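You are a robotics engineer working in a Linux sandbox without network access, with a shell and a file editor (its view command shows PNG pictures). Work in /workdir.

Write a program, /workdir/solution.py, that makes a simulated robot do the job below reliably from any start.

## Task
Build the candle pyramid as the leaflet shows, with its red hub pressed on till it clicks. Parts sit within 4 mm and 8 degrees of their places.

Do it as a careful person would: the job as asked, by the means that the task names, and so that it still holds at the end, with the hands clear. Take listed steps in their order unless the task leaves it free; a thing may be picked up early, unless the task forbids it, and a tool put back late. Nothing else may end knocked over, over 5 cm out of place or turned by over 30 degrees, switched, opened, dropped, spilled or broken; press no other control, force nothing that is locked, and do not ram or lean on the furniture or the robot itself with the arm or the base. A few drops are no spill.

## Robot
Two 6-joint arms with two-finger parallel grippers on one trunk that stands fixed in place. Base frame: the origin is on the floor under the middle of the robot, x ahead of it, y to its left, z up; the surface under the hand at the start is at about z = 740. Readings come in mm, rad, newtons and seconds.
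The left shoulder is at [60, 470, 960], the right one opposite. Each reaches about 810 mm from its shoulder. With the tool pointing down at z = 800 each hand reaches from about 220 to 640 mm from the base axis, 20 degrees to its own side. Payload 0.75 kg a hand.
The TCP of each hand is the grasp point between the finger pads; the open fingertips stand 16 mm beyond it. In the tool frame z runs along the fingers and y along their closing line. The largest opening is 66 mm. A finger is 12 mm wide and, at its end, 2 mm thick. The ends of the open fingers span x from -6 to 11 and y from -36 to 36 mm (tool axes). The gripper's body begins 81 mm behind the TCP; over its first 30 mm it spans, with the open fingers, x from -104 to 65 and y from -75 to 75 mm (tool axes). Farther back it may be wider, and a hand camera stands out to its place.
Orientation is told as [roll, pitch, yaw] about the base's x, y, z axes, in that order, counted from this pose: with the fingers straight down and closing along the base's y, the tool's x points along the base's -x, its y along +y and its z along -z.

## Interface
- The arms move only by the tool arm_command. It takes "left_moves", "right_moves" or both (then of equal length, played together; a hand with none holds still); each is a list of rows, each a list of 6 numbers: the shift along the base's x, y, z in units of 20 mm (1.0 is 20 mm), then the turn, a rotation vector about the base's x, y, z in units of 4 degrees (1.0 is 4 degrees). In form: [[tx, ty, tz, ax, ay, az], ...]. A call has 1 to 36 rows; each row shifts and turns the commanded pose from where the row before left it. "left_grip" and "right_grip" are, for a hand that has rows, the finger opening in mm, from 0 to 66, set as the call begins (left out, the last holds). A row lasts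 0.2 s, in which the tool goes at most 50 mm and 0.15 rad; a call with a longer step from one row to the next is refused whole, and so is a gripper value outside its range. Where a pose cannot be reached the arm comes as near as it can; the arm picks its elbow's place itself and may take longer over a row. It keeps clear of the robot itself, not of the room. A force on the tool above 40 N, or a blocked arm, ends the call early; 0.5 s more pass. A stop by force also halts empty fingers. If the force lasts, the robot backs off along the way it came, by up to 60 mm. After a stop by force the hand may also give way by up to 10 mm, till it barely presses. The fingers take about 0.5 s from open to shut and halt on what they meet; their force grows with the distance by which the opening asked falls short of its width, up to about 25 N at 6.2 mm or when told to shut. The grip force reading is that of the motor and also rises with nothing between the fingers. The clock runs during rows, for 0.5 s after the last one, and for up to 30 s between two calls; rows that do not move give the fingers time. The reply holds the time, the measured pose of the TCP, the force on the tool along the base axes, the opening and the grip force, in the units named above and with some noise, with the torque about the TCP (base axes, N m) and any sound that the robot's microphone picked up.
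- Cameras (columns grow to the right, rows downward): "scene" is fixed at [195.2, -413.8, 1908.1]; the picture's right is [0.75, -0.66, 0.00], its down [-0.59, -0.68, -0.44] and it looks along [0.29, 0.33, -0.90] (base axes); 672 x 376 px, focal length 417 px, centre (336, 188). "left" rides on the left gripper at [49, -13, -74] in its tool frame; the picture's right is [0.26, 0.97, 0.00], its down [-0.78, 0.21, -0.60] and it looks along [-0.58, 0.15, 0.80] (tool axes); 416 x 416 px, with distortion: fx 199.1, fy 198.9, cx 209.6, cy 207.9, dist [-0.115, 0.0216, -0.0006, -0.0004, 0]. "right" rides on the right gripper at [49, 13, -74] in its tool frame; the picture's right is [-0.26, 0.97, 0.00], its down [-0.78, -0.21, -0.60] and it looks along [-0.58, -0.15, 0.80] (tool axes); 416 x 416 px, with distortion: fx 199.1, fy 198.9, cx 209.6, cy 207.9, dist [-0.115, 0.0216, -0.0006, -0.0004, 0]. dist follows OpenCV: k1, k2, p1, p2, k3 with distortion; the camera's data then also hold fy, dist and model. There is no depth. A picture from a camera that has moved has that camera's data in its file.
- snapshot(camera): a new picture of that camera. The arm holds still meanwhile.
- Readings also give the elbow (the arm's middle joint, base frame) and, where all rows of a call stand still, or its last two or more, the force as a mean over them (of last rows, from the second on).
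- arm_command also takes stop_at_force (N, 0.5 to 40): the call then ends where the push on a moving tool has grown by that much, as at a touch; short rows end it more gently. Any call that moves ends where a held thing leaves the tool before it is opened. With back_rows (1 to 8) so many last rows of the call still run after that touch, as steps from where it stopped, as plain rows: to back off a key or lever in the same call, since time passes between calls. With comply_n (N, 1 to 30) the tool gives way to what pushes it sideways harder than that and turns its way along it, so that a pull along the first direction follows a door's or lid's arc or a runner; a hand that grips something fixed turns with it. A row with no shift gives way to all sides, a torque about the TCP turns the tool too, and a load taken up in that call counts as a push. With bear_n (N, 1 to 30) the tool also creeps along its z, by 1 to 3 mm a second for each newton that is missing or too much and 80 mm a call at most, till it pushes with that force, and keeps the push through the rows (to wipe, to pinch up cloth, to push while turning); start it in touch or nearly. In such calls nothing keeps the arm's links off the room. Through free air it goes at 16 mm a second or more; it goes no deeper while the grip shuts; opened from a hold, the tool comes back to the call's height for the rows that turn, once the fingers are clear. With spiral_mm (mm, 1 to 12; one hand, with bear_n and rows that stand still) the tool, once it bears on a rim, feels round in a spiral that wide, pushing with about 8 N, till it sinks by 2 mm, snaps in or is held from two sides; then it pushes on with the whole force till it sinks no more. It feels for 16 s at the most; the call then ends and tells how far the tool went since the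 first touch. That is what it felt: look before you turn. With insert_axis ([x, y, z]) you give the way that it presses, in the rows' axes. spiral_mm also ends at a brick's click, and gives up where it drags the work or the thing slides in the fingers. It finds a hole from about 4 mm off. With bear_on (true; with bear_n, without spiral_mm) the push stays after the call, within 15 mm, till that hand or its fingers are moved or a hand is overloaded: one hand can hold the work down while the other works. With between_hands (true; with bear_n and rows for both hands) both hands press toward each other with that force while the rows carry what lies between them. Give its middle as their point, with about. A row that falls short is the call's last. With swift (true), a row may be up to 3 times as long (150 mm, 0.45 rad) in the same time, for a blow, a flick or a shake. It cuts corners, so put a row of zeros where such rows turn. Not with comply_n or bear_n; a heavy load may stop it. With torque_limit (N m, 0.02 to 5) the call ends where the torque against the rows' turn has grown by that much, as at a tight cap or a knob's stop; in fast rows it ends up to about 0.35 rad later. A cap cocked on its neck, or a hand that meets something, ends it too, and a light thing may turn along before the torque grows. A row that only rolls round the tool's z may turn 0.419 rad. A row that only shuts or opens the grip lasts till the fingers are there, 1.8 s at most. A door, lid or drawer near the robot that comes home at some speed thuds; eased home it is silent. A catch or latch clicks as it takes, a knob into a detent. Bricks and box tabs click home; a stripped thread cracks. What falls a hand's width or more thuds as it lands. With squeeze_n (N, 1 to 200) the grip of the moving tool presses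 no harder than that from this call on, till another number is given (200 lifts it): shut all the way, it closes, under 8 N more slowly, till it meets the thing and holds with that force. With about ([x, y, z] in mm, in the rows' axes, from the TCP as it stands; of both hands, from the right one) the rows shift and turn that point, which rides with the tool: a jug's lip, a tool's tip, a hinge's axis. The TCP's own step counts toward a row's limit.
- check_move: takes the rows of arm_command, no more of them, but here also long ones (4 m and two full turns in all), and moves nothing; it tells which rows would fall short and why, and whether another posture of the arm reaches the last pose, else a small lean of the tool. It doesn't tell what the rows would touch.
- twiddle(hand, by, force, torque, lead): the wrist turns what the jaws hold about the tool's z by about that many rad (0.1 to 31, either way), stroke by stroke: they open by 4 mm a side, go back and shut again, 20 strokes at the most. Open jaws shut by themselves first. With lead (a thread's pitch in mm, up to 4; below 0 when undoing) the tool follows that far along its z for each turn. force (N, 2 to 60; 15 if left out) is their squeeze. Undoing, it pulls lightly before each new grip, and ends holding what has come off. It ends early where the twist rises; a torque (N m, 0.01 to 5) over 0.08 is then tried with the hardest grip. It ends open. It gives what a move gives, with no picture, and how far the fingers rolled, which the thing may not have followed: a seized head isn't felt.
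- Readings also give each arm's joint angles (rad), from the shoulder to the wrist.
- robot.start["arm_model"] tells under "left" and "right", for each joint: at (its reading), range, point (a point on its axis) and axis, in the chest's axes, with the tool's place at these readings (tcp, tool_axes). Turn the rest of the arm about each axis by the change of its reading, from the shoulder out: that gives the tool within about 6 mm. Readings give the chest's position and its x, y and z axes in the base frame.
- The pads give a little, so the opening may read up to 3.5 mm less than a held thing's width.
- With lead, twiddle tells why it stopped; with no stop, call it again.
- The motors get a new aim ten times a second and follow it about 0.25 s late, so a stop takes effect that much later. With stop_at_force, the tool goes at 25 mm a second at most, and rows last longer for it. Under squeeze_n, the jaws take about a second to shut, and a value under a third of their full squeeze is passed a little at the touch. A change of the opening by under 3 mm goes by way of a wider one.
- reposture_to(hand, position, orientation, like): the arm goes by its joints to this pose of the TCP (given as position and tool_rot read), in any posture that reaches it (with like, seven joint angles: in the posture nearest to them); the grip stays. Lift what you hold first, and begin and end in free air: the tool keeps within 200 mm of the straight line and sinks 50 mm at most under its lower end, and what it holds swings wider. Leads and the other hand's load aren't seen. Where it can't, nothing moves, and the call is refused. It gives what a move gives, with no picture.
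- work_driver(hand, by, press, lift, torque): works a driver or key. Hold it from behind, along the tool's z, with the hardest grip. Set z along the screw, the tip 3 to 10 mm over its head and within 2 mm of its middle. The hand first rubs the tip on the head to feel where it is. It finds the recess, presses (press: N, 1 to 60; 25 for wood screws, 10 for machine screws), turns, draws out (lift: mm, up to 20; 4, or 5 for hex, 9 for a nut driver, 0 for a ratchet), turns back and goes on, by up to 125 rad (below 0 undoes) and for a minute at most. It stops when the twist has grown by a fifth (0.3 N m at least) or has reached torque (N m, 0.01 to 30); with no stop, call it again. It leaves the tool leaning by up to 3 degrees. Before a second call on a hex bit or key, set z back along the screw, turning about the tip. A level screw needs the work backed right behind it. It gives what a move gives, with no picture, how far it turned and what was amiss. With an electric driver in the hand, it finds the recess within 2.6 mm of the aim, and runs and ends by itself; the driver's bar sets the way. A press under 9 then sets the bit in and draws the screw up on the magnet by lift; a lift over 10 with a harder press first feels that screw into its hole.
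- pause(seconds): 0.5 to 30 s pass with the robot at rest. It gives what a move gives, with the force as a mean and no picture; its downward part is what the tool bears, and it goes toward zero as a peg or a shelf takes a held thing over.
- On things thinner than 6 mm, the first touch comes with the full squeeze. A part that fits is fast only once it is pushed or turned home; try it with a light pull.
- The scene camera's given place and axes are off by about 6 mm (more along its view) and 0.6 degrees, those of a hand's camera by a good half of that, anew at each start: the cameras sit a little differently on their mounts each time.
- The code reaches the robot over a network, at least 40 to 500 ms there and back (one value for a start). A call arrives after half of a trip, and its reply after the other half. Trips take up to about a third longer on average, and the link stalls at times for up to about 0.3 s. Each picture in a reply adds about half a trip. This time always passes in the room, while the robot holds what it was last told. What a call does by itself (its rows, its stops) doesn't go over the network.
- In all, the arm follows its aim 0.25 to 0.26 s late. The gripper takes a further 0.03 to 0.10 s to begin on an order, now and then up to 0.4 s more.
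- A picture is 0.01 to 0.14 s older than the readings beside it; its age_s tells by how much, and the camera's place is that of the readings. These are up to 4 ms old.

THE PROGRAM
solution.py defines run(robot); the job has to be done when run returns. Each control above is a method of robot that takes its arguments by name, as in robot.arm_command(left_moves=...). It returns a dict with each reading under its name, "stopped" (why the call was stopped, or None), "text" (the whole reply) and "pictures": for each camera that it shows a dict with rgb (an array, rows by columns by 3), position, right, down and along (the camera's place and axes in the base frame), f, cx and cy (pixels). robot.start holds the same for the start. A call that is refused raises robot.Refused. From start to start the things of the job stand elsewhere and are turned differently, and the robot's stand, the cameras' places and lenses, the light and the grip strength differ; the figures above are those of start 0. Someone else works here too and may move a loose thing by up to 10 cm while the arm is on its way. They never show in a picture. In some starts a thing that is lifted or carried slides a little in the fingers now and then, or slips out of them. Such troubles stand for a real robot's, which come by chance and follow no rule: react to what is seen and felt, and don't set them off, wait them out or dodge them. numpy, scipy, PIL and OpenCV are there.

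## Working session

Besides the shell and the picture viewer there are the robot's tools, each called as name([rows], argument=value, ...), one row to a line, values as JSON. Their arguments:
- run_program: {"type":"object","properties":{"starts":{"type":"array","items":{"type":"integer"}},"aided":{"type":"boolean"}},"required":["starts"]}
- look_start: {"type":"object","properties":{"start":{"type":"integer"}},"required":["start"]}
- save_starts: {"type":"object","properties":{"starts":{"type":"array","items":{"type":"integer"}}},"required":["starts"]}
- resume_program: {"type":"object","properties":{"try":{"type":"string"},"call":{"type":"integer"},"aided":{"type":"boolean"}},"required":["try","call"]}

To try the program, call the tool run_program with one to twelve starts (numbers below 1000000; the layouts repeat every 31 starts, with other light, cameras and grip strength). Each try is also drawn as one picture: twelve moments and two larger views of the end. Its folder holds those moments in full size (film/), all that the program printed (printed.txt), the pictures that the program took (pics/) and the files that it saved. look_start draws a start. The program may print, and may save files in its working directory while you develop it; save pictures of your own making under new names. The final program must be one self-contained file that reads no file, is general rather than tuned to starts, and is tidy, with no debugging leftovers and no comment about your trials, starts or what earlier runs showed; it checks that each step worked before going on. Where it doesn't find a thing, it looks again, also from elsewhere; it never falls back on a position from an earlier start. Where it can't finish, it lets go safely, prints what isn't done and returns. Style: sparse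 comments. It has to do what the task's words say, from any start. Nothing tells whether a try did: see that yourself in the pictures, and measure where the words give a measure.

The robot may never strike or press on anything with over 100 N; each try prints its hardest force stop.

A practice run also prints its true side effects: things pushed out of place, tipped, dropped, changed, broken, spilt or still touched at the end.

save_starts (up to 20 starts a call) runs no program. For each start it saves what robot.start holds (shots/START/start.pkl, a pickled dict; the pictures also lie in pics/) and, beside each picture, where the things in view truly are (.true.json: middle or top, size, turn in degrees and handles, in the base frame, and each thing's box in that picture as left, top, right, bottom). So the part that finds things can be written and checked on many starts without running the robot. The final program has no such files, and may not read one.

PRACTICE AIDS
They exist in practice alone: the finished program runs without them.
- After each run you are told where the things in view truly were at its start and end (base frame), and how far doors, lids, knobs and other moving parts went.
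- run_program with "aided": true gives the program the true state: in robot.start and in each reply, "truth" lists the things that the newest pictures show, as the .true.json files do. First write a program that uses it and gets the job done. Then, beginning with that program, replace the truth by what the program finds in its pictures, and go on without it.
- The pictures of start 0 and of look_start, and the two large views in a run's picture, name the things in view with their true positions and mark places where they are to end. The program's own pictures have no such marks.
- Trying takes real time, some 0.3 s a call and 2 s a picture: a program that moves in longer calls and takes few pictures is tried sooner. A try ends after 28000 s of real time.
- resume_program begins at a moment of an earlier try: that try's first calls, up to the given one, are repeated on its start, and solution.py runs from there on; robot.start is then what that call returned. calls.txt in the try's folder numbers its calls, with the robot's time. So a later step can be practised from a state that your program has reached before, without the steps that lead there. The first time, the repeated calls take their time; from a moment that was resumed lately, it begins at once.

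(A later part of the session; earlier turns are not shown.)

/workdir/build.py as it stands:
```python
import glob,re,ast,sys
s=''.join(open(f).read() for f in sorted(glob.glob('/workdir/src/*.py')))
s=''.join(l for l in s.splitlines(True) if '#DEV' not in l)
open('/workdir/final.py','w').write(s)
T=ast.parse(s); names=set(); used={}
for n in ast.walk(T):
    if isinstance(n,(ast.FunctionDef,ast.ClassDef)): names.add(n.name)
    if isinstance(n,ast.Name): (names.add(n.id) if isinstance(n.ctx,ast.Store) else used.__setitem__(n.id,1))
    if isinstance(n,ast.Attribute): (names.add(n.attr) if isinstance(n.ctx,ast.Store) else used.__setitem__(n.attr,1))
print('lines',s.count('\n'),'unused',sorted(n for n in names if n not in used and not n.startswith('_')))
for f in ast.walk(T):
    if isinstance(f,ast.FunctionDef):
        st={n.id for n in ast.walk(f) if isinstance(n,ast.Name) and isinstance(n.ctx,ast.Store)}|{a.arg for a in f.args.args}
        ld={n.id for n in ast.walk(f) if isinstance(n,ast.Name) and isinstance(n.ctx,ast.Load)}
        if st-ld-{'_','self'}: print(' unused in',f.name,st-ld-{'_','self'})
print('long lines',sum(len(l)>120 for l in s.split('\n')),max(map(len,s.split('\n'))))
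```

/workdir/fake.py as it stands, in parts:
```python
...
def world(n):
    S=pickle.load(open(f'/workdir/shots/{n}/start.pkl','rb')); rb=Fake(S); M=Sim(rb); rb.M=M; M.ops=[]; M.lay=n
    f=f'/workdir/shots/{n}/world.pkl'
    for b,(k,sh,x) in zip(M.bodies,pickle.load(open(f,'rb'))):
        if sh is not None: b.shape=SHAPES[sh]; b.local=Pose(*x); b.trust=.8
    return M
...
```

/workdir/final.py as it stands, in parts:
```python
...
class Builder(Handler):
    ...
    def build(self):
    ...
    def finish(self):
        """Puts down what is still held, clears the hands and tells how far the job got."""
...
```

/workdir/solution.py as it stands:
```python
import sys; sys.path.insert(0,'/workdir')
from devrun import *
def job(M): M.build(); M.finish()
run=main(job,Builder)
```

```bash
cd /workdir && cat > t103.py <<'E'
from fake import *
import dev
calls=[0]
def rr(*a):
    calls[0]+=1
    return 1.0*(calls[0]//2%4==1)
dev.rack_rise=rr
for n in sys.argv[1:]:
    M=world(n)
    try: M.build(); M.finish()
    except Exception: traceback.print_exc()
    print(n,' '.join(M.ops),calls)
E
timeout 600 python t103.py 3 2>&1 | tail -12; sed -n 1,265p src/g_world.py
```

```text
pillar: the pillar sticks in its rack; trying again
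candle: the candle sticks in its rack; trying again
vane: the vane sticks in its rack; trying again
vane: the vane sticks in its rack; trying again
The pyramid is built.
3 Lba down Rtu Ltr T40 Ltr Ltr down Ltr Rpi Rpi Rpi Rpi Ryo Lca Lca Rca Lca Lca Rhu Lva Lva Lva Lva Lva Lva T-60 Lva Lva [28]


# ---------------------------------------------------------------- seeing

TIPPINGS = dict(tree=vec(14, 27), pillar=vec(6.5))


class Body(Node):
    """A thing on the table, in a hand or on the pyramid.  Once lost it stays an obstacle until it is found again."""

    def __init__(self, known, kind):
        super().__init__(known, Pose(), variances(1, 1))
        self.kind, self.shape, self.seat, self.slid = kind, None, None, False
        self.trust, self.failures, self.reseatings = -0.1, 0, 0

    @property
    def lost(self):
        return self.trust < 0 or isinstance(self.parent, Body) and self.parent.lost

    @property
    def sure(self):
        return self.trust > 0.25 or self.parent is not None


class Eyes:
    """Keeps the filter in step with the robot's readings and pictures."""

    def __init__(self, robot):
        self.robot, self.known = robot, Filter()
        self.arms = {name: Arm(self.known, name, robot.start) for name in HANDS}
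        told = Picture("scene", robot.start["pictures"]["scene"]).told
        turn = in_axes(told.R)
        self.cameras = {name: arm.camera for name, arm in self.arms.items()}
        self.cameras["scene"] = Node(self.known, told, turn @ variances((6, 6, 12), 0.6) @ turn.T)
        self.whites = {name: [] for name in self.cameras}
        self.bodies = [Body(self.known, kind) for kind, count in COUNTS.items() for _ in range(count)]
        self.base, self.hub, self.rotor = self.of_kind("base", "hub", "turntable")
        self.thorough = False

    def of_kind(self, *kinds):
        return [body for body in self.bodies if body.kind in kinds]

    def seated(self, *kinds):
        return [body for body in self.of_kind(*kinds) if body.seat]

    def loose(self, *kinds):
        return [body for body in self.of_kind(*kinds) if not body.seat and not body.lost]

    def covered(self, body):
        """Whether a later part keeps this one in its seat."""
        return bool(self.seated(dict(pillar="yoke", yoke="hub").get(body.kind)))

    def sway(self, degrees, turn, lean=(0, 0)):
        """Allows for the rotor having turned, and having leaned over together with the yoke and the pillars."""
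        slopes = np.zeros((len(self.known.cov), 2))
        for body in self.seated("turntable", "pillar", "yoke") if self.seated("yoke") else [self.rotor]:
            shift, tilt = (-skew(150 * EZ), 0 * np.eye(3)) if body.kind == "yoke" else (0 * np.eye(3), np.eye(3))
            slopes[body.index] = np.vstack([shift, tilt])[:, :2]
            body.correct(slopes[body.index] @ lean)
            body.loosen(variances((0.3, 0.3, 0.1), 0.3) * degrees ** 2)
        self.known.cov += slopes @ slopes.T * (degrees * DEG) ** 2
        self.rotor.loosen(variances(0, (0, 0, turn)))

    def upright(self, pose):
        """Where something on the rotor would be if the rotor did not lean."""
        rotor = self.rotor.local
        plumb = Pose((0, 0, rotor.p[2]), turn_onto(rotor.R[:, 2], EZ) @ rotor.R)
        return self.base.pose * plumb * self.rotor.pose.inv() * pose

    def wheel_turn(self, pic):
        """The turn of the rotor that best lays the seated vanes on the cream that nothing else explains."""
        vanes, angles = self.seated("vane"), np.arange(-120, 121, 2) * DEG
        blades = np.vstack([vane.seat([(x, 0, 4.8) for x in (50, 65, 80, 95)]) for vane in vanes])
        points = (self.hub.pose * turned(angles))(blades)
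        rays = points.reshape(-1, 3) - pic.pose.p
        depth, _, material = cast(self.scene(pic.name, without=vanes), pic.pose.p, rays / norm(rays, axis=1)[:, None])
        telling = (depth > norm(rays, axis=1)) & (material != CREAM) & (material != PALE)
        score = (pic.lookup(pic.chance(CREAM) - np.float32(0.35), points) * telling.reshape(len(angles), -1)).sum(1) / 2
        return angles[(np.convolve(score, np.ones(5) / 5, "same") - 0.7 * np.abs(angles)).argmax()]

    def miscounted(self, pic):
        """If a vane shows in a slot that should be free, turns the rotor by the sixths that explain most."""
        def seen(bodies):
            return sum(max(self.fit(pic, body, variances(1.2, 2)).evidence, -0.05) for body in bodies)

        spread = self.known.spread(self.cameras[pic.name], self.hub) + variances(1.2, 2)
        slots = [self.hub.pose * seat for seat in self.free_seats("vane")]
        slots = [slot for slot in slots if all(norm(slot.p - vane.pose.p) > 20 for vane in self.loose("vane"))]
        if not any(Fit(pic, [(VANE, slot), *self.scene(pic.name)], 0, spread).evidence > 0.1 for slot in slots):
            return False
        riders, tries, scores = self.seated("tree", "vane"), self.rotor.local * turned(np.arange(6) * np.pi / 3), []
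        for self.rotor.local in tries:
            scores.append(seen(riders) + 0.15 * (not scores))
        self.rotor.local = tries[np.argmax(scores)]
        self.log("sixths", np.round(scores, 2).tolist())  #DEV
        for body in riders if np.argmax(scores) else ():
            body.put(body.parent, body.seat, variances(1, 1.5))
            body.trust = 0.4
        return np.argmax(scores) > 0

    def scene(self, viewer, first=None, without=()):
        """The solids that a camera may see, led by one node's."""
        nodes = [body for body in self.bodies if not body.lost and body not in without] + list(self.arms.values())
        nodes = [first] * bool(first) + [node for node in nodes if node is not first]
        return ([(node.shape, node.pose) for node in nodes] + [(STAND, Pose())]
                + [solid for arm in self.arms.values() for solid in arm.solids(viewer)])

    def develop(self, name, data):
        pic = Picture(name, data)
        pic.pose = self.cameras[name].pose
        white = pic.table_colour()
        if white is not None:
            self.whites[name].append(white)
        if self.whites[name]:
            pic.white = np.median(self.whites[name], 0)
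        pic.fits = {}
        return pic

    def fit(self, pic, node, slack):
        return Fit(pic, self.scene(pic.name, node), 0, self.known.spread(self.cameras[pic.name], node) + slack)

    def explanations(self, pic, body):
        """Ways in which a body may have moved, each as (the node that moved, poses to try for it, their slack)."""
        if isinstance(body.parent, Arm):
            slides = [0, -4, 4, -9, 9, -15, 15] + list(range(-23, -70, -8)) * body.slid
            tries = [body.local * Pose((0, 0, slide)) for slide in slides]
            tries += [Pose(PAD, rot_y(angle * DEG)) * Pose(-PAD) * body.local for angle in (-8, 8, -18, 18, -30, 30)]
            yield body, tries, variances(1.5, 3)
        elif not body.seat:
            yield body, [body.local], variances((6, 6, 2), (3, 3, 6))
        elif body.kind in ROTOR:
            guesses = vec(6, -6, 13, -13, 21, -21, 30, -30, 40, -40) * DEG
            angles = vec(0, self.wheel_turn(pic)) if self.seated("vane") else guesses
            slack = variances((4, 4, 0.8) if body.pose.p[2] > TABLE_Z + 150 else 0.8, (1, 1, 3))
            yield self.rotor, self.rotor.local * turned(angles), slack
        if body.seat and body.kind in TIPPINGS and not self.covered(body):
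            azimuth, tilt = combinations(np.arange(8) * np.pi / 4, TIPPINGS[body.kind] * DEG)
            tipped = Pose(np.outer(tilt, 8 * EZ), rot_z(azimuth) @ rot_y(tilt) @ rot_z(-azimuth))
            yield body, [body.seat, *body.seat * tipped], variances(1.5, TIPPINGS[body.kind][0] / 3)

    def retrace(self, pic, body, fit, gain):
        """Tries whether a body that fits poorly has slid in the fingers, been nudged, turned or tipped."""
        first, bar, best = fit, max(fit.support + gain, 0.62), None
        for mover, tries, slack in self.explanations(pic, body):
            before = mover.local
            bar += 0.08 * bool(best)
            for mover.local in tries:
                other = self.fit(pic, body, slack)
                if other.support > bar and other.count > max(0.7 * first.count, 30):
                    fit, bar, best = other, other.support + 0.02, (mover, mover.local, slack)
            mover.local = before
        if best:
            self.log("retraced", body.kind, best[0].kind, best[0].local.twist_to(best[1]), first.count, first.support, bar)  #DEV
            mover, mover.local, slack = best
            if mover is self.rotor and body.seat:
                self.sway(1.5, 6)
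            else:
                mover.loosen(slack)
        return fit

    def measure(self, pic, node, slack=variances(0.7, 0.7), at_work=False):
        """Fits a body or a hand's fingers to the picture and, if the outline is borne out, learns from it."""
        camera = self.cameras[pic.name]
        fit = self.fit(pic, node, slack)
        if at_work and fit.count > 35:
            limit, gain = (0.68, 0.1) if node.seat and node.kind in ("turntable", "hub") else (0.48, 0.2)
            if fit.support < limit:
                fit = self.retrace(pic, node, fit, gain)
        pic.fits[node], fit.good, fit.bad = fit, fit.support > 0.52, fit.count > 25 and fit.support < 0.33
        if fit.good:
            spread = self.known.spread(camera, node)
            gap = node.pose.twist_to(fit.pose)
            softened = np.eye(6) + fit.weight @ (spread + variances(0.3, 0.2))
            fit.surprise = gap @ np.linalg.solve(softened, fit.weight @ gap)
            if fit.surprise > 25 and isinstance(node, Body):
                node.loosen(variances(3, 3))
            self.known.update(camera, node, fit)
            pic.pose = camera.pose
        return fit

    def study(self, pic, bodies=None):
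        """Measures the bodies in view, the large ones first, and notes those that are not where they were."""
        if pic.name in self.arms and len(self.whites[pic.name]) < 6:
            self.measure(pic, self.arms[pic.name], variances(0.2, 0.05))
        ranked = []
        for body in self.bodies if bodies is None else bodies:
            if body.shape:
                local = pic.pose.local(body.pose(body.shape.centre))
                size = pic.f[0] * body.shape.radius / norm(local)
                if local[2] + body.shape.radius > 0.5 * norm(local) and size > 14:
                    ranked.append((body.lost, body.kind in ("leaflet", "rack"), -size, len(ranked), body))
        for *_, body in sorted(ranked):
            if COUNTS[body.kind] > 1 and np.trace(self.known.spread(self.cameras[pic.name], body)[:2, :2]) > 16 ** 2:
                continue
            at_work = body.kind in (*ROTOR, *TIPPINGS) if body.seat else bodies is not None or body is self.base
            fit = self.measure(pic, body, at_work=at_work)
            if not body.parent and (pic.name in self.arms or not 0.25 < fit.support < 0.62):
                body.trust = np.clip(body.trust + fit.evidence, -0.1, 0.8)
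        if self.seated("vane") and self.hub in pic.fits and self.miscounted(pic):
            return
        for body in self.seated(*STEPS):
            if body in pic.fits and body.parent in pic.fits and pic.fits[body.parent].good:
                body.trust = np.clip(body.trust + 0.3 * pic.fits[body].good - 0.3 * pic.fits[body].bad, -0.1, 0.8)

    def lose(self, body):
        """Notes that a body is no longer where it was, but probably near."""
        if body.parent:
            body.put(None, Pose((*body.pose.p[:2], TABLE_Z), body.pose.R), variances(1, 1))
        body.trust, body.seat, self.thorough = -0.1, None, True
        self.log("lost", body.kind, body.pose.p.round())  #DEV

    def host(self, kind):
        return self.of_kind(PARTS[kind].host)[0]

    def free_seats(self, kind):
        return [seat for seat in PARTS[kind].seats if all(body.seat is not seat for body in self.bodies)]

    def check_seats(self, pic):
        """Looks whether a lost part has dropped into a seat."""
        for body in self.of_kind(*STEPS):
            host, before = self.host(body.kind), body.local
            if body.shape and body.lost and not body.parent and (host.seat or host is self.base):
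                for body.seat in self.free_seats(body.kind):
                    body.put(host, body.seat, variances(1.5, 2))
                    if self.measure(pic, body, at_work=body.kind in TIPPINGS).evidence > 0.08:
                        body.trust = 0.4
                        break
                else:
                    body.put(None, before, variances(1, 1))
                    body.seat = None

    def discover(self, pic, kinds=COUNTS):
        """Looks all over a picture for bodies that are lost, or that fit better than those not yet sure."""
        camera, drawn = self.cameras[pic.name], None
        self.check_seats(pic)
        for kind in kinds:
            unsure = [body for body in self.of_kind(kind) if not body.sure]
            if not unsure:
                continue
            poor = [body for body in unsure
                    if body in pic.fits and pic.fits[body].count > 20 and pic.fits[body].support < 0.75]
            taken = [rack.shape for rack in self.of_kind("rack") if rack.sure]
            rests = [rest for rest in RESTS
                     if rest.kind == kind and rest.shape not in taken and (self.thorough or not rest.rare)]
            slopes, seen_from = camera.slopes(), pic.pose
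            scene = self.scene(pic.name, without=poor)
            if drawn != poor:
                owners, drawn = pic.owners(scene), poor
            for fit in detect(pic, scene, owners, rests, len(unsure), slopes @ self.known.cov @ slopes.T):
                pose = camera.pose * seen_from.inv() * fit.pose
                centre = pose(fit.rest.shape.centre)
                gaps = {body: norm(body.pose(body.shape.centre) - centre) if body.shape else 150 for body in unsure}
                body = min(unsure, key=lambda body: body.trust + gaps[body] / 1e4 - 2 * (gaps[body] < 25))
                if fit.evidence > body.trust or body in poor and fit.support > pic.fits[body].support + 0.1:
                    unsure.remove(body)
                    drawn = None
                    if body is self.base:
                        pose = min((pose * Pose(R=rot_z(k * 120 * DEG)) for k in range(3)),
                                   key=lambda pose: norm(pose.R - body.pose.R))
                    level_pose = Pose((*pose.p[:2], fit.start.p[2]), turn_onto(pose.R @ fit.start.R[2], EZ) @ pose.R)
                    body.put(None, level_pose, fit.cov + variances((60, 60, 0), (0, 0, 20)))
                    body.shape, body.trust = fit.rest.shape, fit.evidence
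                    fit.pose, fit.good = pose, True
                    self.known.update(camera, body, fit)
                    pic.pose, pic.fits[body] = camera.pose, fit
```

```bash
cd /workdir && python build.py && cp final.py solution.py && cp final.py final_038.py && rm -rf src_038 && cp -r src src_038 && python -c "import solution"
```

```text
lines 2758 unused ['run']
long lines 0 120
```

run_program(starts=[403,404,405,406,408,409,410,411,412,413,415,416])

```text
start 403: the program ran to its end; ended at 1371 s after 882 calls; force stops 0; side effects: none; picture: runs/038_start403/film.png
truly, at the start (base frame, mm): pyramid base middle [484.0, 4.0, 760.0], turned -85.0 degrees; turntable middle [579.0, -512.0, 835.0], turned 41.0 degrees; little fir tree middle [380.0, 163.0, 772.0], turned -178.0 degrees; pyramid candle middle [323.0, 427.0, 782.0], turned -94.0 degrees; little fir tree middle [345.0, 297.0, 772.0], turned -118.0 degrees; pyramid candle middle [320.0, 382.0, 782.0], turned -94.0 degrees; little fir tree middle [291.0, 75.0, 772.0], turned 111.0 degrees; pyramid candle middle [316.0, 337.0, 782.0], turned -94.0 degrees; turned pillar middle [504.0, -216.0, 841.0], turned -76.0 degrees; turned pillar middle [514.0, -260.0, 841.0], turned -76.0 degrees; turned pillar middle [525.0, -303.0, 841.0], turned -76.0 degrees; three-armed yoke middle [366.0, -220.0, 745.0], turned -88.0 degrees; pyramid vane middle [579.0, 436.0, 747.0], turned -12.0 degrees; pyramid vane middle [508.0, 365.0, 765.0], turned 0.0 degrees; pyramid vane middle [404.0, 346.0, 747.0], turned 79.0 degrees; pyramid vane middle [508.0, 265.0, 765.0], turned 0.0 degrees
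truly, at the end (base frame, mm): pyramid base middle [420.0, -3.0, 760.0], turned -88.0 degrees; turntable middle [421.0, -3.0, 864.0], turned 95.0 degrees; little fir tree middle [455.0, 0.0, 821.0], turned 126.0 degrees; pyramid candle middle [462.0, -69.0, 801.0], turned 61.0 degrees; pyramid candle middle [342.0, -6.0, 801.0], turned 4.0 degrees; little fir tree middle [401.0, 25.0, 821.0], turned 156.0 degrees; pyramid candle middle [457.0, 67.0, 801.0], turned -91.0 degrees; turned pillar middle [388.0, -64.0, 835.0], turned -53.0 degrees; turned pillar middle [490.0, 0.0, 835.0], turned -58.0 degrees; turned pillar middle [383.0, 57.0, 835.0], turned -102.0 degrees; three-armed yoke middle [411.0, 12.0, 915.0], turned 32.0 degrees; pyramid vane middle [354.0, 28.0, 982.0], turned 155.0 degrees; pyramid vane middle [487.0, -34.0, 981.0], turned -25.0 degrees; pyramid vane middle [427.0, -76.0, 981.0], turned -85.0 degrees; pyramid vane middle [481.0, 39.0, 982.0], turned 35.0 degrees; pyramid vane middle [361.0, -45.0, 982.0], turned -145.0 degrees
vane: the vane slipped out; trying again
The pyramid is built.

start 404: the program ran to its end; ended at 2095 s after 1114 calls; force stops 0; side effects: none; picture: runs/038_start404/film.png
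truly, at the start (base frame, mm): pyramid base middle [501.0, -103.0, 760.0], turned -88.0 degrees; turntable middle [526.0, -612.0, 835.0], turned 169.0 degrees; little fir tree middle [426.0, 103.0, 772.0], turned -95.0 degrees; pyramid candle middle [345.0, 272.0, 782.0], turned -87.0 degrees; little fir tree middle [465.0, 467.0, 772.0], turned -122.0 degrees; pyramid candle middle [348.0, 227.0, 782.0], turned -87.0 degrees; little fir tree middle [669.0, 97.0, 772.0], turned 8.0 degrees; pyramid candle middle [350.0, 182.0, 782.0], turned -87.0 degrees; turned pillar middle [614.0, -334.0, 841.0], turned -108.0 degrees; turned pillar middle [601.0, -377.0, 841.0], turned -108.0 degrees; turned pillar middle [587.0, -420.0, 841.0], turned -108.0 degrees; three-armed yoke middle [396.0, -342.0, 745.0], turned -96.0 degrees; pyramid vane middle [423.0, 370.0, 747.0], turned -106.0 degrees; pyramid vane middle [654.0, 314.0, 747.0], turned 46.0 degrees; pyramid vane middle [558.0, 215.0, 765.0], turned 0.0 degrees; pyramid vane middle [558.0, 165.0, 765.0], turned 0.0 degrees
truly, at the end (base frame, mm): pyramid base middle [420.0, -106.0, 760.0], turned -89.0 degrees; turntable middle [506.0, -60.0, 831.0], turned 125.0 degrees; little fir tree middle [429.0, -80.0, 771.0], turned -29.0 degrees; pyramid candle middle [341.0, -107.0, 801.0], turned -3.0 degrees; little fir tree middle [465.0, -83.0, 777.0], turned 63.0 degrees; pyramid candle middle [458.0, -37.0, 801.0], turned -62.0 degrees; little fir tree middle [469.0, -56.0, 772.0], turned -88.0 degrees; pyramid candle middle [460.0, -174.0, 801.0], turned -59.0 degrees; turned pillar middle [749.0, -204.0, 748.0], turned 4.0 degrees; turned pillar middle [500.0, -105.0, 836.0], turned -74.0 degrees; turned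 pillar middle [384.0, -46.0, 835.0], turned -136.0 degrees; three-armed yoke middle [507.0, -33.0, 829.0], turned -16.0 degrees; pyramid vane middle [603.0, 38.0, 793.0], turned 15.0 degrees; pyramid vane middle [654.0, 314.0, 747.0], turned 46.0 degrees; pyramid vane middle [556.0, 217.0, 764.0], turned -1.0 degrees; pyramid vane middle [431.0, 348.0, 747.0], turned -104.0 degrees
vane: out of reach; trying again
vane: the place is out of reach; trying again
tree: no free way; trying again
vane: the pyramid is not where it was; trying again
turntable: not found; trying again
turntable: not found; trying again
turntable: not found; trying again
Not in place: 1 x turntable, 2 x pillar, 1 x yoke, 3 x vane

start 405: the program ran to its end; ended at 1395 s after 934 calls; force stops 0; side effects: none; picture: runs/038_start405/film.png
truly, at the start (base frame, mm): pyramid base middle [409.0, -51.0, 760.0], turned 177.0 degrees; turntable middle [607.0, -449.0, 835.0], turned 32.0 degrees; little fir tree middle [332.0, 262.0, 772.0], turned 38.0 degrees; pyramid candle middle [239.0, 307.0, 782.0], turned -85.0 degrees; little fir tree middle [240.0, 22.0, 772.0], turned 70.0 degrees; pyramid candle middle [244.0, 262.0, 782.0], turned -85.0 degrees; little fir tree middle [238.0, 432.0, 772.0], turned -64.0 degrees; pyramid candle middle [248.0, 217.0, 782.0], turned -85.0 degrees; turned pillar middle [488.0, -278.0, 841.0], turned -88.0 degrees; turned pillar middle [489.0, -323.0, 841.0], turned -88.0 degrees; turned pillar middle [490.0, -368.0, 841.0], turned -88.0 degrees; three-armed yoke middle [335.0, -269.0, 745.0], turned -175.0 degrees; pyramid vane middle [523.0, 428.0, 747.0], turned 93.0 degrees; pyramid vane middle [346.0, 437.0, 747.0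], turned 94.0 degrees; pyramid vane middle [483.0, 259.0, 765.0], turned -3.0 degrees; pyramid vane middle [481.0, 209.0, 765.0], turned -3.0 degrees
truly, at the end (base frame, mm): pyramid base middle [409.0, -51.0, 760.0], turned 177.0 degrees; turntable middle [409.0, -51.0, 864.0], turned -139.0 degrees; little fir tree middle [397.0, -83.0, 821.0], turned 167.0 degrees; pyramid candle middle [475.0, -94.0, 801.0], turned 143.0 degrees; little fir tree middle [386.0, -25.0, 821.0], turned -151.0 degrees; little fir tree middle [442.0, -45.0, 821.0], turned -134.0 degrees; pyramid candle middle [413.0, 28.0, 801.0], turned -31.0 degrees; turned pillar middle [405.0, -120.0, 835.0], turned -67.0 degrees; turned pillar middle [350.0, -12.0, 835.0], turned -112.0 degrees; turned pillar middle [471.0, -19.0, 835.0], turned -58.0 degrees; three-armed yoke middle [395.0, -41.0, 915.0], turned 57.0 degrees; pyramid vane middle [464.0, -3.0, 981.0], turned 40.0 degrees; pyramid vane middle [340.0, -26.0, 982.0], turned 160.0 degrees; pyramid vane middle [422.0, -123.0, 982.0], turned -80.0 degrees; pyramid vane middle [353.0, -98.0, 982.0], turned -140.0 degrees; pyramid vane middle [478.0, -75.0, 981.0], turned -20.0 degrees
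yoke: the yoke is not where it was; trying again
The pyramid is built.

start 406: the program ran to its end; ended at 1327 s after 807 calls; force stops 0; side effects: none; picture: runs/038_start406/film.png
truly, at the start (base frame, mm): pyramid base middle [403.0, 3.0, 760.0], turned 97.0 degrees; turntable middle [544.0, -250.0, 844.0], turned -53.0 degrees; little fir tree middle [238.0, 12.0, 751.0], turned -83.0 degrees; pyramid candle middle [197.0, 360.0, 782.0], turned -90.0 degrees; little fir tree middle [562.0, 247.0, 772.0], turned 144.0 degrees; pyramid candle middle [197.0, 315.0, 782.0], turned -90.0 degrees; little fir tree middle [243.0, 493.0, 751.0], turned 132.0 degrees; pyramid candle middle [197.0, 270.0, 782.0], turned -90.0 degrees; turned pillar middle [434.0, -175.0, 841.0], turned -91.0 degrees; turned pillar middle [433.0, -220.0, 841.0], turned -91.0 degrees; turned pillar middle [432.0, -265.0, 841.0], turned -91.0 degrees; three-armed yoke middle [276.0, -264.0, 745.0], turned -78.0 degrees; pyramid vane middle [409.0, 424.0, 765.0], turned 0.0 degrees; pyramid vane middle [420.0, 534.0, 747.0], turned -165.0 degrees; pyramid vane middle [409.0, 324.0, 765.0], turned 0.0 degrees; pyramid vane middle [275.0, 252.0, 747.0], turned -85.0 degrees
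truly, at the end (base frame, mm): pyramid base middle [401.0, 11.0, 760.0], turned 31.0 degrees; turntable middle [401.0, 11.0, 864.0], turned -90.0 degrees; little fir tree middle [367.0, 11.0, 821.0], turned 165.0 degrees; pyramid candle middle [440.0, 80.0, 801.0], turned -18.0 degrees; little fir tree middle [419.0, 40.0, 821.0], turned 56.0 degrees; little fir tree middle [418.0, -18.0, 821.0], turned -166.0 degrees; pyramid candle middle [442.0, -57.0, 801.0], turned 140.0 degrees; turned pillar middle [367.0, -50.0, 835.0], turned -92.0 degrees; turned pillar middle [471.0, 12.0, 835.0], turned -96.0 degrees; turned pillar middle [365.0, 71.0, 835.0], turned -145.0 degrees; three-armed yoke middle [393.0, -3.0, 915.0], turned 151.0 degrees; pyramid vane middle [475.0, 10.0, 982.0], turned -1.0 degrees; pyramid vane middle [364.0, -52.0, 982.0], turned -121.0 degrees; pyramid vane middle [366.0, 75.0, 981.0], turned 119.0 degrees; pyramid vane middle [438.0, 74.0, 981.0], turned 59.0 degrees; pyramid vane middle [438.0, -53.0, 982.0], turned -61.0 degrees
The pyramid is built.

start 408: the program ran to its end; ended at 1478 s after 955 calls; force stops 0; side effects: none; picture: runs/038_start408/film.png
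truly, at the start (base frame, mm): pyramid base middle [409.0, -133.0, 760.0], turned -88.0 degrees; turntable middle [702.0, -449.0, 844.0], turned 121.0 degrees; little fir tree middle [245.0, -181.0, 772.0], turned -114.0 degrees; pyramid candle middle [235.0, 262.0, 782.0], turned -92.0 degrees; little fir tree middle [449.0, 360.0, 772.0], turned 12.0 degrees; pyramid candle middle [233.0, 217.0, 782.0], turned -92.0 degrees; little fir tree middle [582.0, 190.0, 772.0], turned 129.0 degrees; pyramid candle middle [232.0, 172.0, 782.0], turned -92.0 degrees; turned pillar middle [488.0, -340.0, 841.0], turned -90.0 degrees; turned pillar middle [488.0, -385.0, 841.0], turned -90.0 degrees; turned pillar middle [488.0, -430.0, 841.0], turned -90.0 degrees; three-armed yoke middle [306.0, -353.0, 745.0], turned 53.0 degrees; pyramid vane middle [531.0, 349.0, 747.0], turned -80.0 degrees; pyramid vane middle [330.0, 250.0, 747.0], turned 83.0 degrees; pyramid vane middle [458.0, 165.0, 765.0], turned 0.0 degrees; pyramid vane middle [535.0, 82.0, 747.0], turned -17.0 degrees
truly, at the end (base frame, mm): pyramid base middle [355.0, -118.0, 760.0], turned -90.0 degrees; turntable middle [355.0, -118.0, 864.0], turned 96.0 degrees; little fir tree middle [335.0, -90.0, 821.0], turned 122.0 degrees; little fir tree middle [389.0, -115.0, 821.0], turned -121.0 degrees; pyramid candle middle [395.0, -50.0, 801.0], turned -65.0 degrees; little fir tree middle [341.0, -149.0, 821.0], turned -34.0 degrees; pyramid candle middle [394.0, -187.0, 801.0], turned -83.0 degrees; turned pillar middle [320.0, -179.0, 835.0], turned -44.0 degrees; turned pillar middle [425.0, -119.0, 835.0], turned -20.0 degrees; turned pillar middle [320.0, -58.0, 835.0], turned -151.0 degrees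; three-armed yoke middle [347.0, -104.0, 915.0], turned 30.0 degrees; pyramid vane middle [295.0, -161.0, 981.0], turned -145.0 degrees; pyramid vane middle [422.0, -149.0, 982.0], turned -25.0 degrees; pyramid vane middle [288.0, -88.0, 981.0], turned 155.0 degrees; pyramid vane middle [348.0, -46.0, 982.0], turned 95.0 degrees; pyramid vane middle [415.0, -76.0, 982.0], turned 35.0 degrees
The pyramid is built.

start 409: the program ran to its end; ended at 1290 s after 842 calls; force stops 0; side effects: none; picture: runs/038_start409/film.png
truly, at the start (base frame, mm): pyramid base middle [466.0, 39.0, 760.0], turned 93.0 degrees; turntable middle [637.0, -161.0, 844.0], turned 94.0 degrees; little fir tree middle [236.0, 119.0, 772.0], turned 65.0 degrees; pyramid candle middle [241.0, 474.0, 782.0], turned -92.0 degrees; little fir tree middle [342.0, 379.0, 772.0], turned -160.0 degrees; pyramid candle middle [239.0, 429.0, 782.0], turned -92.0 degrees; little fir tree middle [553.0, 335.0, 772.0], turned 147.0 degrees; pyramid candle middle [238.0, 384.0, 782.0], turned -92.0 degrees; turned pillar middle [486.0, -133.0, 841.0], turned -96.0 degrees; turned pillar middle [481.0, -178.0, 841.0], turned -96.0 degrees; turned pillar middle [476.0, -223.0, 841.0], turned -96.0 degrees; three-armed yoke middle [331.0, -188.0, 745.0], turned 7.0 degrees; pyramid vane middle [604.0, 435.0, 747.0], turned 115.0 degrees; pyramid vane middle [451.0, 414.0, 765.0], turned 1.0 degrees; pyramid vane middle [452.0, 364.0, 765.0], turned 1.0 degrees; pyramid vane middle [453.0, 314.0, 765.0], turned 1.0 degrees
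truly, at the end (base frame, mm): pyramid base middle [433.0, 4.0, 760.0], turned 150.0 degrees; turntable middle [433.0, 4.0, 864.0], turned 124.0 degrees; little fir tree middle [461.0, 23.0, 821.0], turned 95.0 degrees; pyramid candle middle [473.0, -64.0, 801.0], turned 76.0 degrees; little fir tree middle [403.0, 20.0, 821.0], turned 107.0 degrees; pyramid candle middle [354.0, 4.0, 801.0], turned 11.0 degrees; little fir tree middle [436.0, -30.0, 821.0], turned -78.0 degrees; pyramid candle middle [472.0, 73.0, 801.0], turned -79.0 degrees; turned pillar middle [398.0, -56.0, 835.0], turned -79.0 degrees; turned pillar middle [503.0, 5.0, 835.0], turned -65.0 degrees; turned pillar middle [397.0, 65.0, 835.0], turned -143.0 degrees; three-armed yoke middle [449.0, 5.0, 915.0], turned -90.0 degrees; pyramid vane middle [494.0, 45.0, 982.0], turned 33.0 degrees; pyramid vane middle [372.0, -36.0, 982.0], turned -147.0 degrees; pyramid vane middle [367.0, 38.0, 981.0], turned 153.0 degrees; pyramid vane middle [428.0, 78.0, 981.0], turned 93.0 degrees
The pyramid is built.

start 410: the program ran to its end; ended at 1958 s after 1103 calls; force stops 0; side effects: none; picture: runs/038_start410/film.png
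truly, at the start (base frame, mm): pyramid base middle [405.0, -153.0, 760.0], turned -92.0 degrees; turntable middle [640.0, -427.0, 844.0], turned 15.0 degrees; little fir tree middle [553.0, 62.0, 772.0], turned -52.0 degrees; pyramid candle middle [228.0, 233.0, 782.0], turned -84.0 degrees; little fir tree middle [344.0, 190.0, 772.0], turned 90.0 degrees; pyramid candle middle [233.0, 188.0, 782.0], turned -84.0 degrees; little fir tree middle [257.0, -237.0, 772.0], turned -68.0 degrees; pyramid candle middle [237.0, 144.0, 782.0], turned -84.0 degrees; turned pillar middle [475.0, -309.0, 841.0], turned -90.0 degrees; turned pillar middle [474.0, -354.0, 841.0], turned -90.0 degrees; turned pillar middle [474.0, -399.0, 841.0], turned -90.0 degrees; three-armed yoke middle [289.0, -351.0, 745.0], turned -92.0 degrees; pyramid vane middle [558.0, 332.0, 747.0], turned -117.0 degrees; pyramid vane middle [458.0, 215.0, 765.0], turned 0.0 degrees; pyramid vane middle [287.0, 399.0, 747.0], turned 103.0 degrees; pyramid vane middle [458.0, 115.0, 765.0], turned 0.0 degrees
truly, at the end (base frame, mm): pyramid base middle [362.0, -125.0, 760.0], turned -90.0 degrees; turntable middle [361.0, -125.0, 864.0], turned 50.0 degrees; little fir tree middle [387.0, -146.0, 821.0], turned -163.0 degrees; pyramid candle middle [283.0, -124.0, 801.0], turned 33.0 degrees; little fir tree middle [368.0, -91.0, 821.0], turned -101.0 degrees; little fir tree middle [329.0, -136.0, 821.0], turned -162.0 degrees; pyramid candle middle [401.0, -193.0, 801.0], turned -93.0 degrees; turned pillar middle [327.0, -185.0, 835.0], turned -58.0 degrees; turned pillar middle [432.0, -125.0, 835.0], turned -35.0 degrees; turned pillar middle [327.0, -64.0, 835.0], turned -136.0 degrees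; three-armed yoke middle [353.0, -110.0, 915.0], turned 30.0 degrees; pyramid vane middle [316.0, -67.0, 982.0], turned 128.0 degrees; pyramid vane middle [389.0, -57.0, 982.0], turned 68.0 degrees; pyramid vane middle [407.0, -182.0, 981.0], turned -52.0 degrees; pyramid vane middle [334.0, -193.0, 981.0], turned -112.0 degrees; pyramid vane middle [434.0, -114.0, 981.0], turned 8.0 degrees
turntable: the vane is not where it was; trying again
vane: the vane slipped out; trying again
vane: the place is out of reach; trying again
The pyramid is built.

start 411: the program ran to its end; ended at 1406 s after 893 calls; force stops 0; side effects: none; picture: runs/038_start411/film.png
truly, at the start (base frame, mm): pyramid base middle [418.0, -150.0, 760.0], turned -90.0 degrees; turntable middle [582.0, -563.0, 835.0], turned 146.0 degrees; little fir tree middle [309.0, 138.0, 772.0], turned 114.0 degrees; pyramid candle middle [252.0, 252.0, 782.0], turned -93.0 degrees; little fir tree middle [257.0, -81.0, 772.0], turned 36.0 degrees; pyramid candle middle [250.0, 208.0, 782.0], turned -93.0 degrees; little fir tree middle [315.0, 3.0, 772.0], turned 30.0 degrees; pyramid candle middle [248.0, 163.0, 782.0], turned -93.0 degrees; turned pillar middle [487.0, -360.0, 841.0], turned -92.0 degrees; turned pillar middle [485.0, -405.0, 841.0], turned -92.0 degrees; turned pillar middle [484.0, -450.0, 841.0], turned -92.0 degrees; three-armed yoke middle [311.0, -414.0, 745.0], turned 14.0 degrees; pyramid vane middle [583.0, 213.0, 747.0], turned -63.0 degrees; pyramid vane middle [293.0, 332.0, 747.0], turned 178.0 degrees; pyramid vane middle [458.0, 165.0, 765.0], turned 0.0 degrees; pyramid vane middle [458.0, 115.0, 765.0], turned 0.0 degrees
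truly, at the end (base frame, mm): pyramid base middle [379.0, -129.0, 760.0], turned -89.0 degrees; turntable middle [379.0, -128.0, 864.0], turned -128.0 degrees; little fir tree middle [352.0, -107.0, 821.0], turned 134.0 degrees; pyramid candle middle [300.0, -129.0, 801.0], turned -12.0 degrees; little fir tree middle [374.0, -162.0, 821.0], turned -102.0 degrees; pyramid candle middle [418.0, -60.0, 801.0], turned -53.0 degrees; little fir tree middle [411.0, -116.0, 821.0], turned 38.0 degrees; pyramid candle middle [419.0, -196.0, 801.0], turned -105.0 degrees; turned pillar middle [344.0, -190.0, 835.0], turned -60.0 degrees; turned pillar middle [449.0, -128.0, 835.0], turned -34.0 degrees; turned pillar middle [343.0, -68.0, 835.0], turned -158.0 degrees; three-armed yoke middle [371.0, -144.0, 915.0], turned 151.0 degrees; pyramid vane middle [412.0, -194.0, 981.0], turned -63.0 degrees; pyramid vane middle [452.0, -133.0, 981.0], turned -3.0 degrees; pyramid vane middle [346.0, -63.0, 982.0], turned 117.0 degrees; pyramid vane middle [306.0, -124.0, 982.0], turned 177.0 degrees
The pyramid is built.

start 412: the program ran to its end; ended at 1363 s after 882 calls; force stops 0; side effects: none; picture: runs/038_start412/film.png
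truly, at the start (base frame, mm): pyramid base middle [316.0, -6.0, 760.0], turned -178.0 degrees; turntable middle [421.0, -478.0, 835.0], turned -39.0 degrees; little fir tree middle [510.0, 138.0, 772.0], turned 107.0 degrees; pyramid candle middle [220.0, 397.0, 782.0], turned -83.0 degrees; little fir tree middle [340.0, 389.0, 772.0], turned 154.0 degrees; pyramid candle middle [225.0, 352.0, 782.0], turned -83.0 degrees; little fir tree middle [345.0, 157.0, 772.0], turned -43.0 degrees; pyramid candle middle [230.0, 307.0, 782.0], turned -83.0 degrees; turned pillar middle [449.0, -180.0, 841.0], turned -91.0 degrees; turned pillar middle [448.0, -225.0, 841.0], turned -91.0 degrees; turned pillar middle [447.0, -270.0, 841.0], turned -91.0 degrees; three-armed yoke middle [321.0, -224.0, 745.0], turned -93.0 degrees; pyramid vane middle [561.0, 430.0, 747.0], turned -4.0 degrees; pyramid vane middle [567.0, 241.0, 747.0], turned 69.0 degrees; pyramid vane middle [458.0, 315.0, 765.0], turned 0.0 degrees; pyramid vane middle [500.0, -35.0, 747.0], turned 86.0 degrees
truly, at the end (base frame, mm): pyramid base middle [338.0, -7.0, 760.0], turned 150.0 degrees; turntable middle [338.0, -7.0, 864.0], turned 130.0 degrees; little fir tree middle [305.0, 4.0, 821.0], turned -8.0 degrees; pyramid candle middle [378.0, -75.0, 801.0], turned 129.0 degrees; little fir tree middle [344.0, -41.0, 821.0], turned 111.0 degrees; little fir tree middle [363.0, 15.0, 821.0], turned -147.0 degrees; pyramid candle middle [377.0, 62.0, 801.0], turned -32.0 degrees; turned pillar middle [303.0, -68.0, 835.0], turned -68.0 degrees; turned pillar middle [408.0, -6.0, 835.0], turned -63.0 degrees; turned pillar middle [303.0, 54.0, 835.0], turned -139.0 degrees; three-armed yoke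 middle [329.0, -22.0, 915.0], turned 150.0 degrees; pyramid vane middle [369.0, -73.0, 981.0], turned -65.0 degrees; pyramid vane middle [380.0, 53.0, 982.0], turned 55.0 degrees; pyramid vane middle [306.0, 59.0, 982.0], turned 115.0 degrees; pyramid vane middle [296.0, -67.0, 981.0], turned -125.0 degrees; pyramid vane middle [265.0, -1.0, 982.0], turned 175.0 degrees
The pyramid is built.

start 413: the program ran to its end; ended at 1633 s after 931 calls; force stops 0; side effects: none; picture: runs/038_start413/film.png
truly, at the start (base frame, mm): pyramid base middle [498.0, 12.0, 760.0], turned -85.0 degrees; turntable middle [490.0, -423.0, 835.0], turned 132.0 degrees; little fir tree middle [454.0, 251.0, 772.0], turned 147.0 degrees; pyramid candle middle [338.0, 414.0, 782.0], turned -83.0 degrees; little fir tree middle [435.0, 442.0, 772.0], turned -19.0 degrees; pyramid candle middle [343.0, 369.0, 782.0], turned -83.0 degrees; little fir tree middle [332.0, 217.0, 772.0], turned 44.0 degrees; pyramid candle middle [349.0, 325.0, 782.0], turned -83.0 degrees; turned pillar middle [577.0, -232.0, 841.0], turned -84.0 degrees; turned pillar middle [581.0, -276.0, 841.0], turned -84.0 degrees; turned pillar middle [586.0, -321.0, 841.0], turned -84.0 degrees; three-armed yoke middle [433.0, -221.0, 745.0], turned 168.0 degrees; pyramid vane middle [562.0, 425.0, 765.0], turned 0.0 degrees; pyramid vane middle [697.0, 377.0, 747.0], turned -113.0 degrees; pyramid vane middle [563.0, 325.0, 765.0], turned 0.0 degrees; pyramid vane middle [666.0, 65.0, 747.0], turned -98.0 degrees
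truly, at the end (base frame, mm): pyramid base middle [429.0, -8.0, 760.0], turned -89.0 degrees; turntable middle [429.0, -8.0, 864.0], turned -3.0 degrees; little fir tree middle [428.0, -42.0, 821.0], turned -107.0 degrees; pyramid candle middle [469.0, -76.0, 801.0], turned 75.0 degrees; little fir tree middle [460.0, 7.0, 821.0], turned -149.0 degrees; pyramid candle middle [350.0, -9.0, 801.0], turned -18.0 degrees; little fir tree middle [401.0, 10.0, 821.0], turned 118.0 degrees; pyramid candle middle [468.0, 60.0, 801.0], turned -63.0 degrees; turned pillar middle [395.0, -69.0, 835.0], turned -30.0 degrees; turned pillar middle [499.0, -7.0, 835.0], turned -44.0 degrees; turned pillar middle [393.0, 52.0, 835.0], turned -132.0 degrees; three-armed yoke middle [420.0, -23.0, 915.0], turned 151.0 degrees; pyramid vane middle [451.0, 62.0, 981.0], turned 73.0 degrees; pyramid vane middle [408.0, -78.0, 982.0], turned -107.0 degrees; pyramid vane middle [379.0, 45.0, 981.0], turned 133.0 degrees; pyramid vane middle [479.0, -62.0, 982.0], turned -47.0 degrees
vane: out of reach; trying again
The pyramid is built.

start 415: the program ran to its end; ended at 1744 s after 970 calls; force stops 0; side effects: none; picture: runs/038_start415/film.png
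truly, at the start (base frame, mm): pyramid base middle [528.0, -118.0, 760.0], turned -95.0 degrees; turntable middle [642.0, -442.0, 844.0], turned 83.0 degrees; little fir tree middle [381.0, 153.0, 772.0], turned -112.0 degrees; pyramid candle middle [315.0, 309.0, 782.0], turned -89.0 degrees; little fir tree middle [625.0, 90.0, 772.0], turned -45.0 degrees; pyramid candle middle [316.0, 264.0, 782.0], turned -89.0 degrees; little fir tree middle [351.0, 27.0, 772.0], turned -139.0 degrees; pyramid candle middle [317.0, 219.0, 782.0], turned -89.0 degrees; turned pillar middle [538.0, -290.0, 841.0], turned -90.0 degrees; turned pillar middle [538.0, -335.0, 841.0], turned -90.0 degrees; turned pillar middle [538.0, -380.0, 841.0], turned -90.0 degrees; three-armed yoke middle [337.0, -330.0, 745.0], turned 85.0 degrees; pyramid vane middle [594.0, 329.0, 747.0], turned 36.0 degrees; pyramid vane middle [448.0, 399.0, 747.0], turned 8.0 degrees; pyramid vane middle [503.0, 213.0, 765.0], turned -1.0 degrees; pyramid vane middle [502.0, 163.0, 765.0], turned -1.0 degrees
truly, at the end (base frame, mm): pyramid base middle [369.0, -117.0, 760.0], turned -90.0 degrees; turntable middle [369.0, -117.0, 864.0], turned 40.0 degrees; pyramid candle middle [290.0, -117.0, 801.0], turned -14.0 degrees; little fir tree middle [381.0, -85.0, 821.0], turned -115.0 degrees; pyramid candle middle [408.0, -49.0, 801.0], turned -61.0 degrees; pyramid candle middle [409.0, -185.0, 801.0], turned -60.0 degrees; turned pillar middle [334.0, -178.0, 835.0], turned -50.0 degrees; turned pillar middle [439.0, -117.0, 835.0], turned -37.0 degrees; turned pillar middle [334.0, -56.0, 835.0], turned -134.0 degrees; three-armed yoke middle [360.0, -102.0, 915.0], turned 30.0 degrees;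 pyramid vane middle [429.0, -159.0, 982.0], turned -35.0 degrees; pyramid vane middle [375.0, -44.0, 981.0], turned 85.0 degrees; pyramid vane middle [363.0, -190.0, 982.0], turned -95.0 degrees; pyramid vane middle [303.0, -148.0, 982.0], turned -155.0 degrees; pyramid vane middle [436.0, -86.0, 982.0], turned 25.0 degrees; pyramid vane middle [309.0, -75.0, 981.0], turned 145.0 degrees
vane: out of reach; trying again
vane: out of reach; trying again
The pyramid is built.

start 416: the program ran to its end; ended at 1684 s after 971 calls; force stops 0; side effects: none; picture: runs/038_start416/film.png
truly, at the start (base frame, mm): pyramid base middle [502.0, -86.0, 760.0], turned -88.0 degrees; turntable middle [654.0, -464.0, 835.0], turned -109.0 degrees; little fir tree middle [390.0, 146.0, 772.0], turned -173.0 degrees; pyramid candle middle [308.0, 254.0, 782.0], turned -84.0 degrees; little fir tree middle [348.0, -137.0, 772.0], turned 91.0 degrees; pyramid candle middle [313.0, 209.0, 782.0], turned -84.0 degrees; little fir tree middle [342.0, -198.0, 772.0], turned -71.0 degrees; pyramid candle middle [318.0, 164.0, 782.0], turned -84.0 degrees; turned pillar middle [542.0, -290.0, 841.0], turned -88.0 degrees; turned pillar middle [544.0, -335.0, 841.0], turned -88.0 degrees; turned pillar middle [545.0, -380.0, 841.0], turned -88.0 degrees; three-armed yoke middle [342.0, -328.0, 745.0], turned -98.0 degrees; pyramid vane middle [508.0, 315.0, 765.0], turned 0.0 degrees; pyramid vane middle [646.0, 413.0, 747.0], turned 19.0 degrees; pyramid vane middle [334.0, 396.0, 747.0], turned 27.0 degrees; pyramid vane middle [643.0, 246.0, 747.0], turned 152.0 degrees
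truly, at the end (base frame, mm): pyramid base middle [462.0, -70.0, 760.0], turned -90.0 degrees; turntable middle [461.0, -70.0, 864.0], turned 94.0 degrees; little fir tree middle [442.0, -42.0, 821.0], turned 138.0 degrees; pyramid candle middle [383.0, -71.0, 801.0], turned 29.0 degrees; little fir tree middle [447.0, -101.0, 821.0], turned 108.0 degrees; pyramid candle middle [501.0, -2.0, 801.0], turned -67.0 degrees; little fir tree middle [496.0, -68.0, 821.0], turned 19.0 degrees; pyramid candle middle [501.0, -139.0, 801.0], turned -96.0 degrees; turned pillar middle [427.0, -131.0, 835.0], turned -63.0 degrees; turned pillar middle [532.0, -71.0, 835.0], turned -61.0 degrees; turned pillar middle [427.0, -10.0, 835.0], turned -144.0 degrees; three-armed yoke middle [453.0, -56.0, 915.0], turned 30.0 degrees; pyramid vane middle [516.0, -119.0, 981.0], turned -41.0 degrees; pyramid vane middle [406.0, -23.0, 982.0], turned 139.0 degrees; pyramid vane middle [392.0, -94.0, 981.0], turned -161.0 degrees; pyramid vane middle [447.0, -143.0, 981.0], turned -101.0 degrees
vane: out of reach; trying again
The pyramid is built.
```

```bash
cd /workdir && ls runs/038_start404 && ls runs/038_start404/pics | wc -l && ls runs/038_start404/pics | tail -5 && head -5 runs/038_start404/calls.txt && wc -l runs/038_start404/calls.txt && cat pm.py && cat runs/038_start404/printed.txt
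```

```text
calls.txt
film
film.png
pics
printed.txt
solution.py
814
992_left.png
995_left.json
995_left.png
998_right.json
998_right.png
1 1.3 s arm_command
2 5.7 s arm_command
3 7.1 s arm_command
4 11.4 s arm_command
5 11.7 s snapshot
1114 runs/038_start404/calls.txt
"mont.py run first last [step size cols]"
import sys,glob,cv2,numpy as np,os
d=glob.glob(f'/workdir/runs/{sys.argv[1]}')[0]; a,b=int(sys.argv[2]),int(sys.argv[3]); step,size,cols=[int(x) for x in sys.argv[4:]]+[1,200,8][len(sys.argv)-4:]
ps=[p for p in sorted(glob.glob(d+'/pics/*.png'),key=lambda p:int(os.path.basename(p).split('_')[0])) if a<=int(os.path.basename(p).split('_')[0])<=b][::step]
ims=[]
for p in ps:
    im=cv2.resize(cv2.imread(p),(size,size),interpolation=cv2.INTER_AREA); cv2.putText(im,os.path.basename(p)[:-4][:6],(2,12),0,.45,(0,255,255),1); ims.append(im)
while len(ims)%cols: ims.append(ims[0]*0)
cv2.imwrite('/workdir/v/a.png',np.vstack([np.hstack(ims[i:i+cols]) for i in range(0,len(ims),cols)])); print(len(ps))
vane: out of reach; trying again
vane: the place is out of reach; trying again
tree: no free way; trying again
vane: the pyramid is not where it was; trying again
turntable: not found; trying again
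turntable: not found; trying again
turntable: not found; trying again
Not in place: 1 x turntable, 2 x pillar, 1 x yoke, 3 x vane
```

View /workdir/runs/038_start404/film.png

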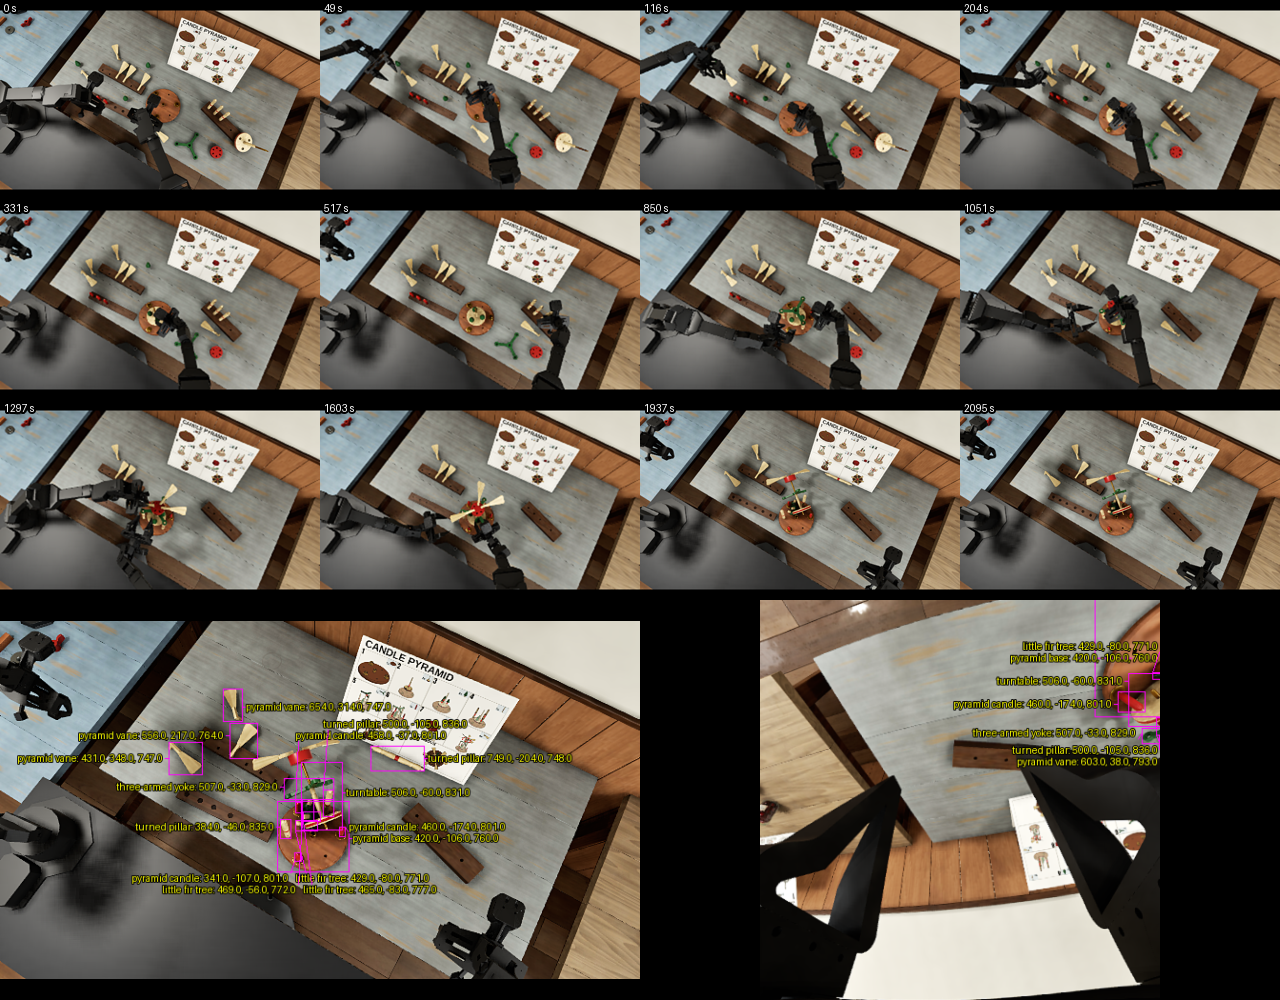

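```bash
cd /workdir && awk 'NR%15==0 && NR>700' runs/038_start404/calls.txt | tr '\n' ';'; ls runs/038_start404/film; python pm.py 038_start404 820 1010 1 160 10
```

```text
705 1258.3 s arm_command;720 1290.3 s arm_command;735 1317.5 s arm_command;750 1351.1 s arm_command;765 1370.3 s arm_command;780 1390.3 s arm_command;795 1413.9 s arm_command;810 1435.3 s snapshot;825 1470.9 s snapshot;840 1511.6 s arm_command;855 1539.4 s arm_command;870 1559.4 s arm_command;885 1577.5 s arm_command;900 1603.5 s arm_command;915 1619.9 s arm_command;930 1649.8 s arm_command;945 1703.2 s snapshot;960 1736.3 s arm_command;975 1759.4 s arm_command;990 1779.5 s arm_command;1005 1816.7 s arm_command;1020 1846.8 s arm_command;1035 1880.8 s arm_command;1050 1925.3 s arm_command;1065 1961.8 s snapshot;1080 1997.8 s arm_command;1095 2046.0 s arm_command;1110 2085.2 s snapshot;00_0s.png
01_49s.png
02_116s.png
03_204s.png
04_331s.png
05_517s.png
06_850s.png
07_1051s.png
08_1297s.png
09_1603s.png
10_1937s.png
11_2095s.png
70
```

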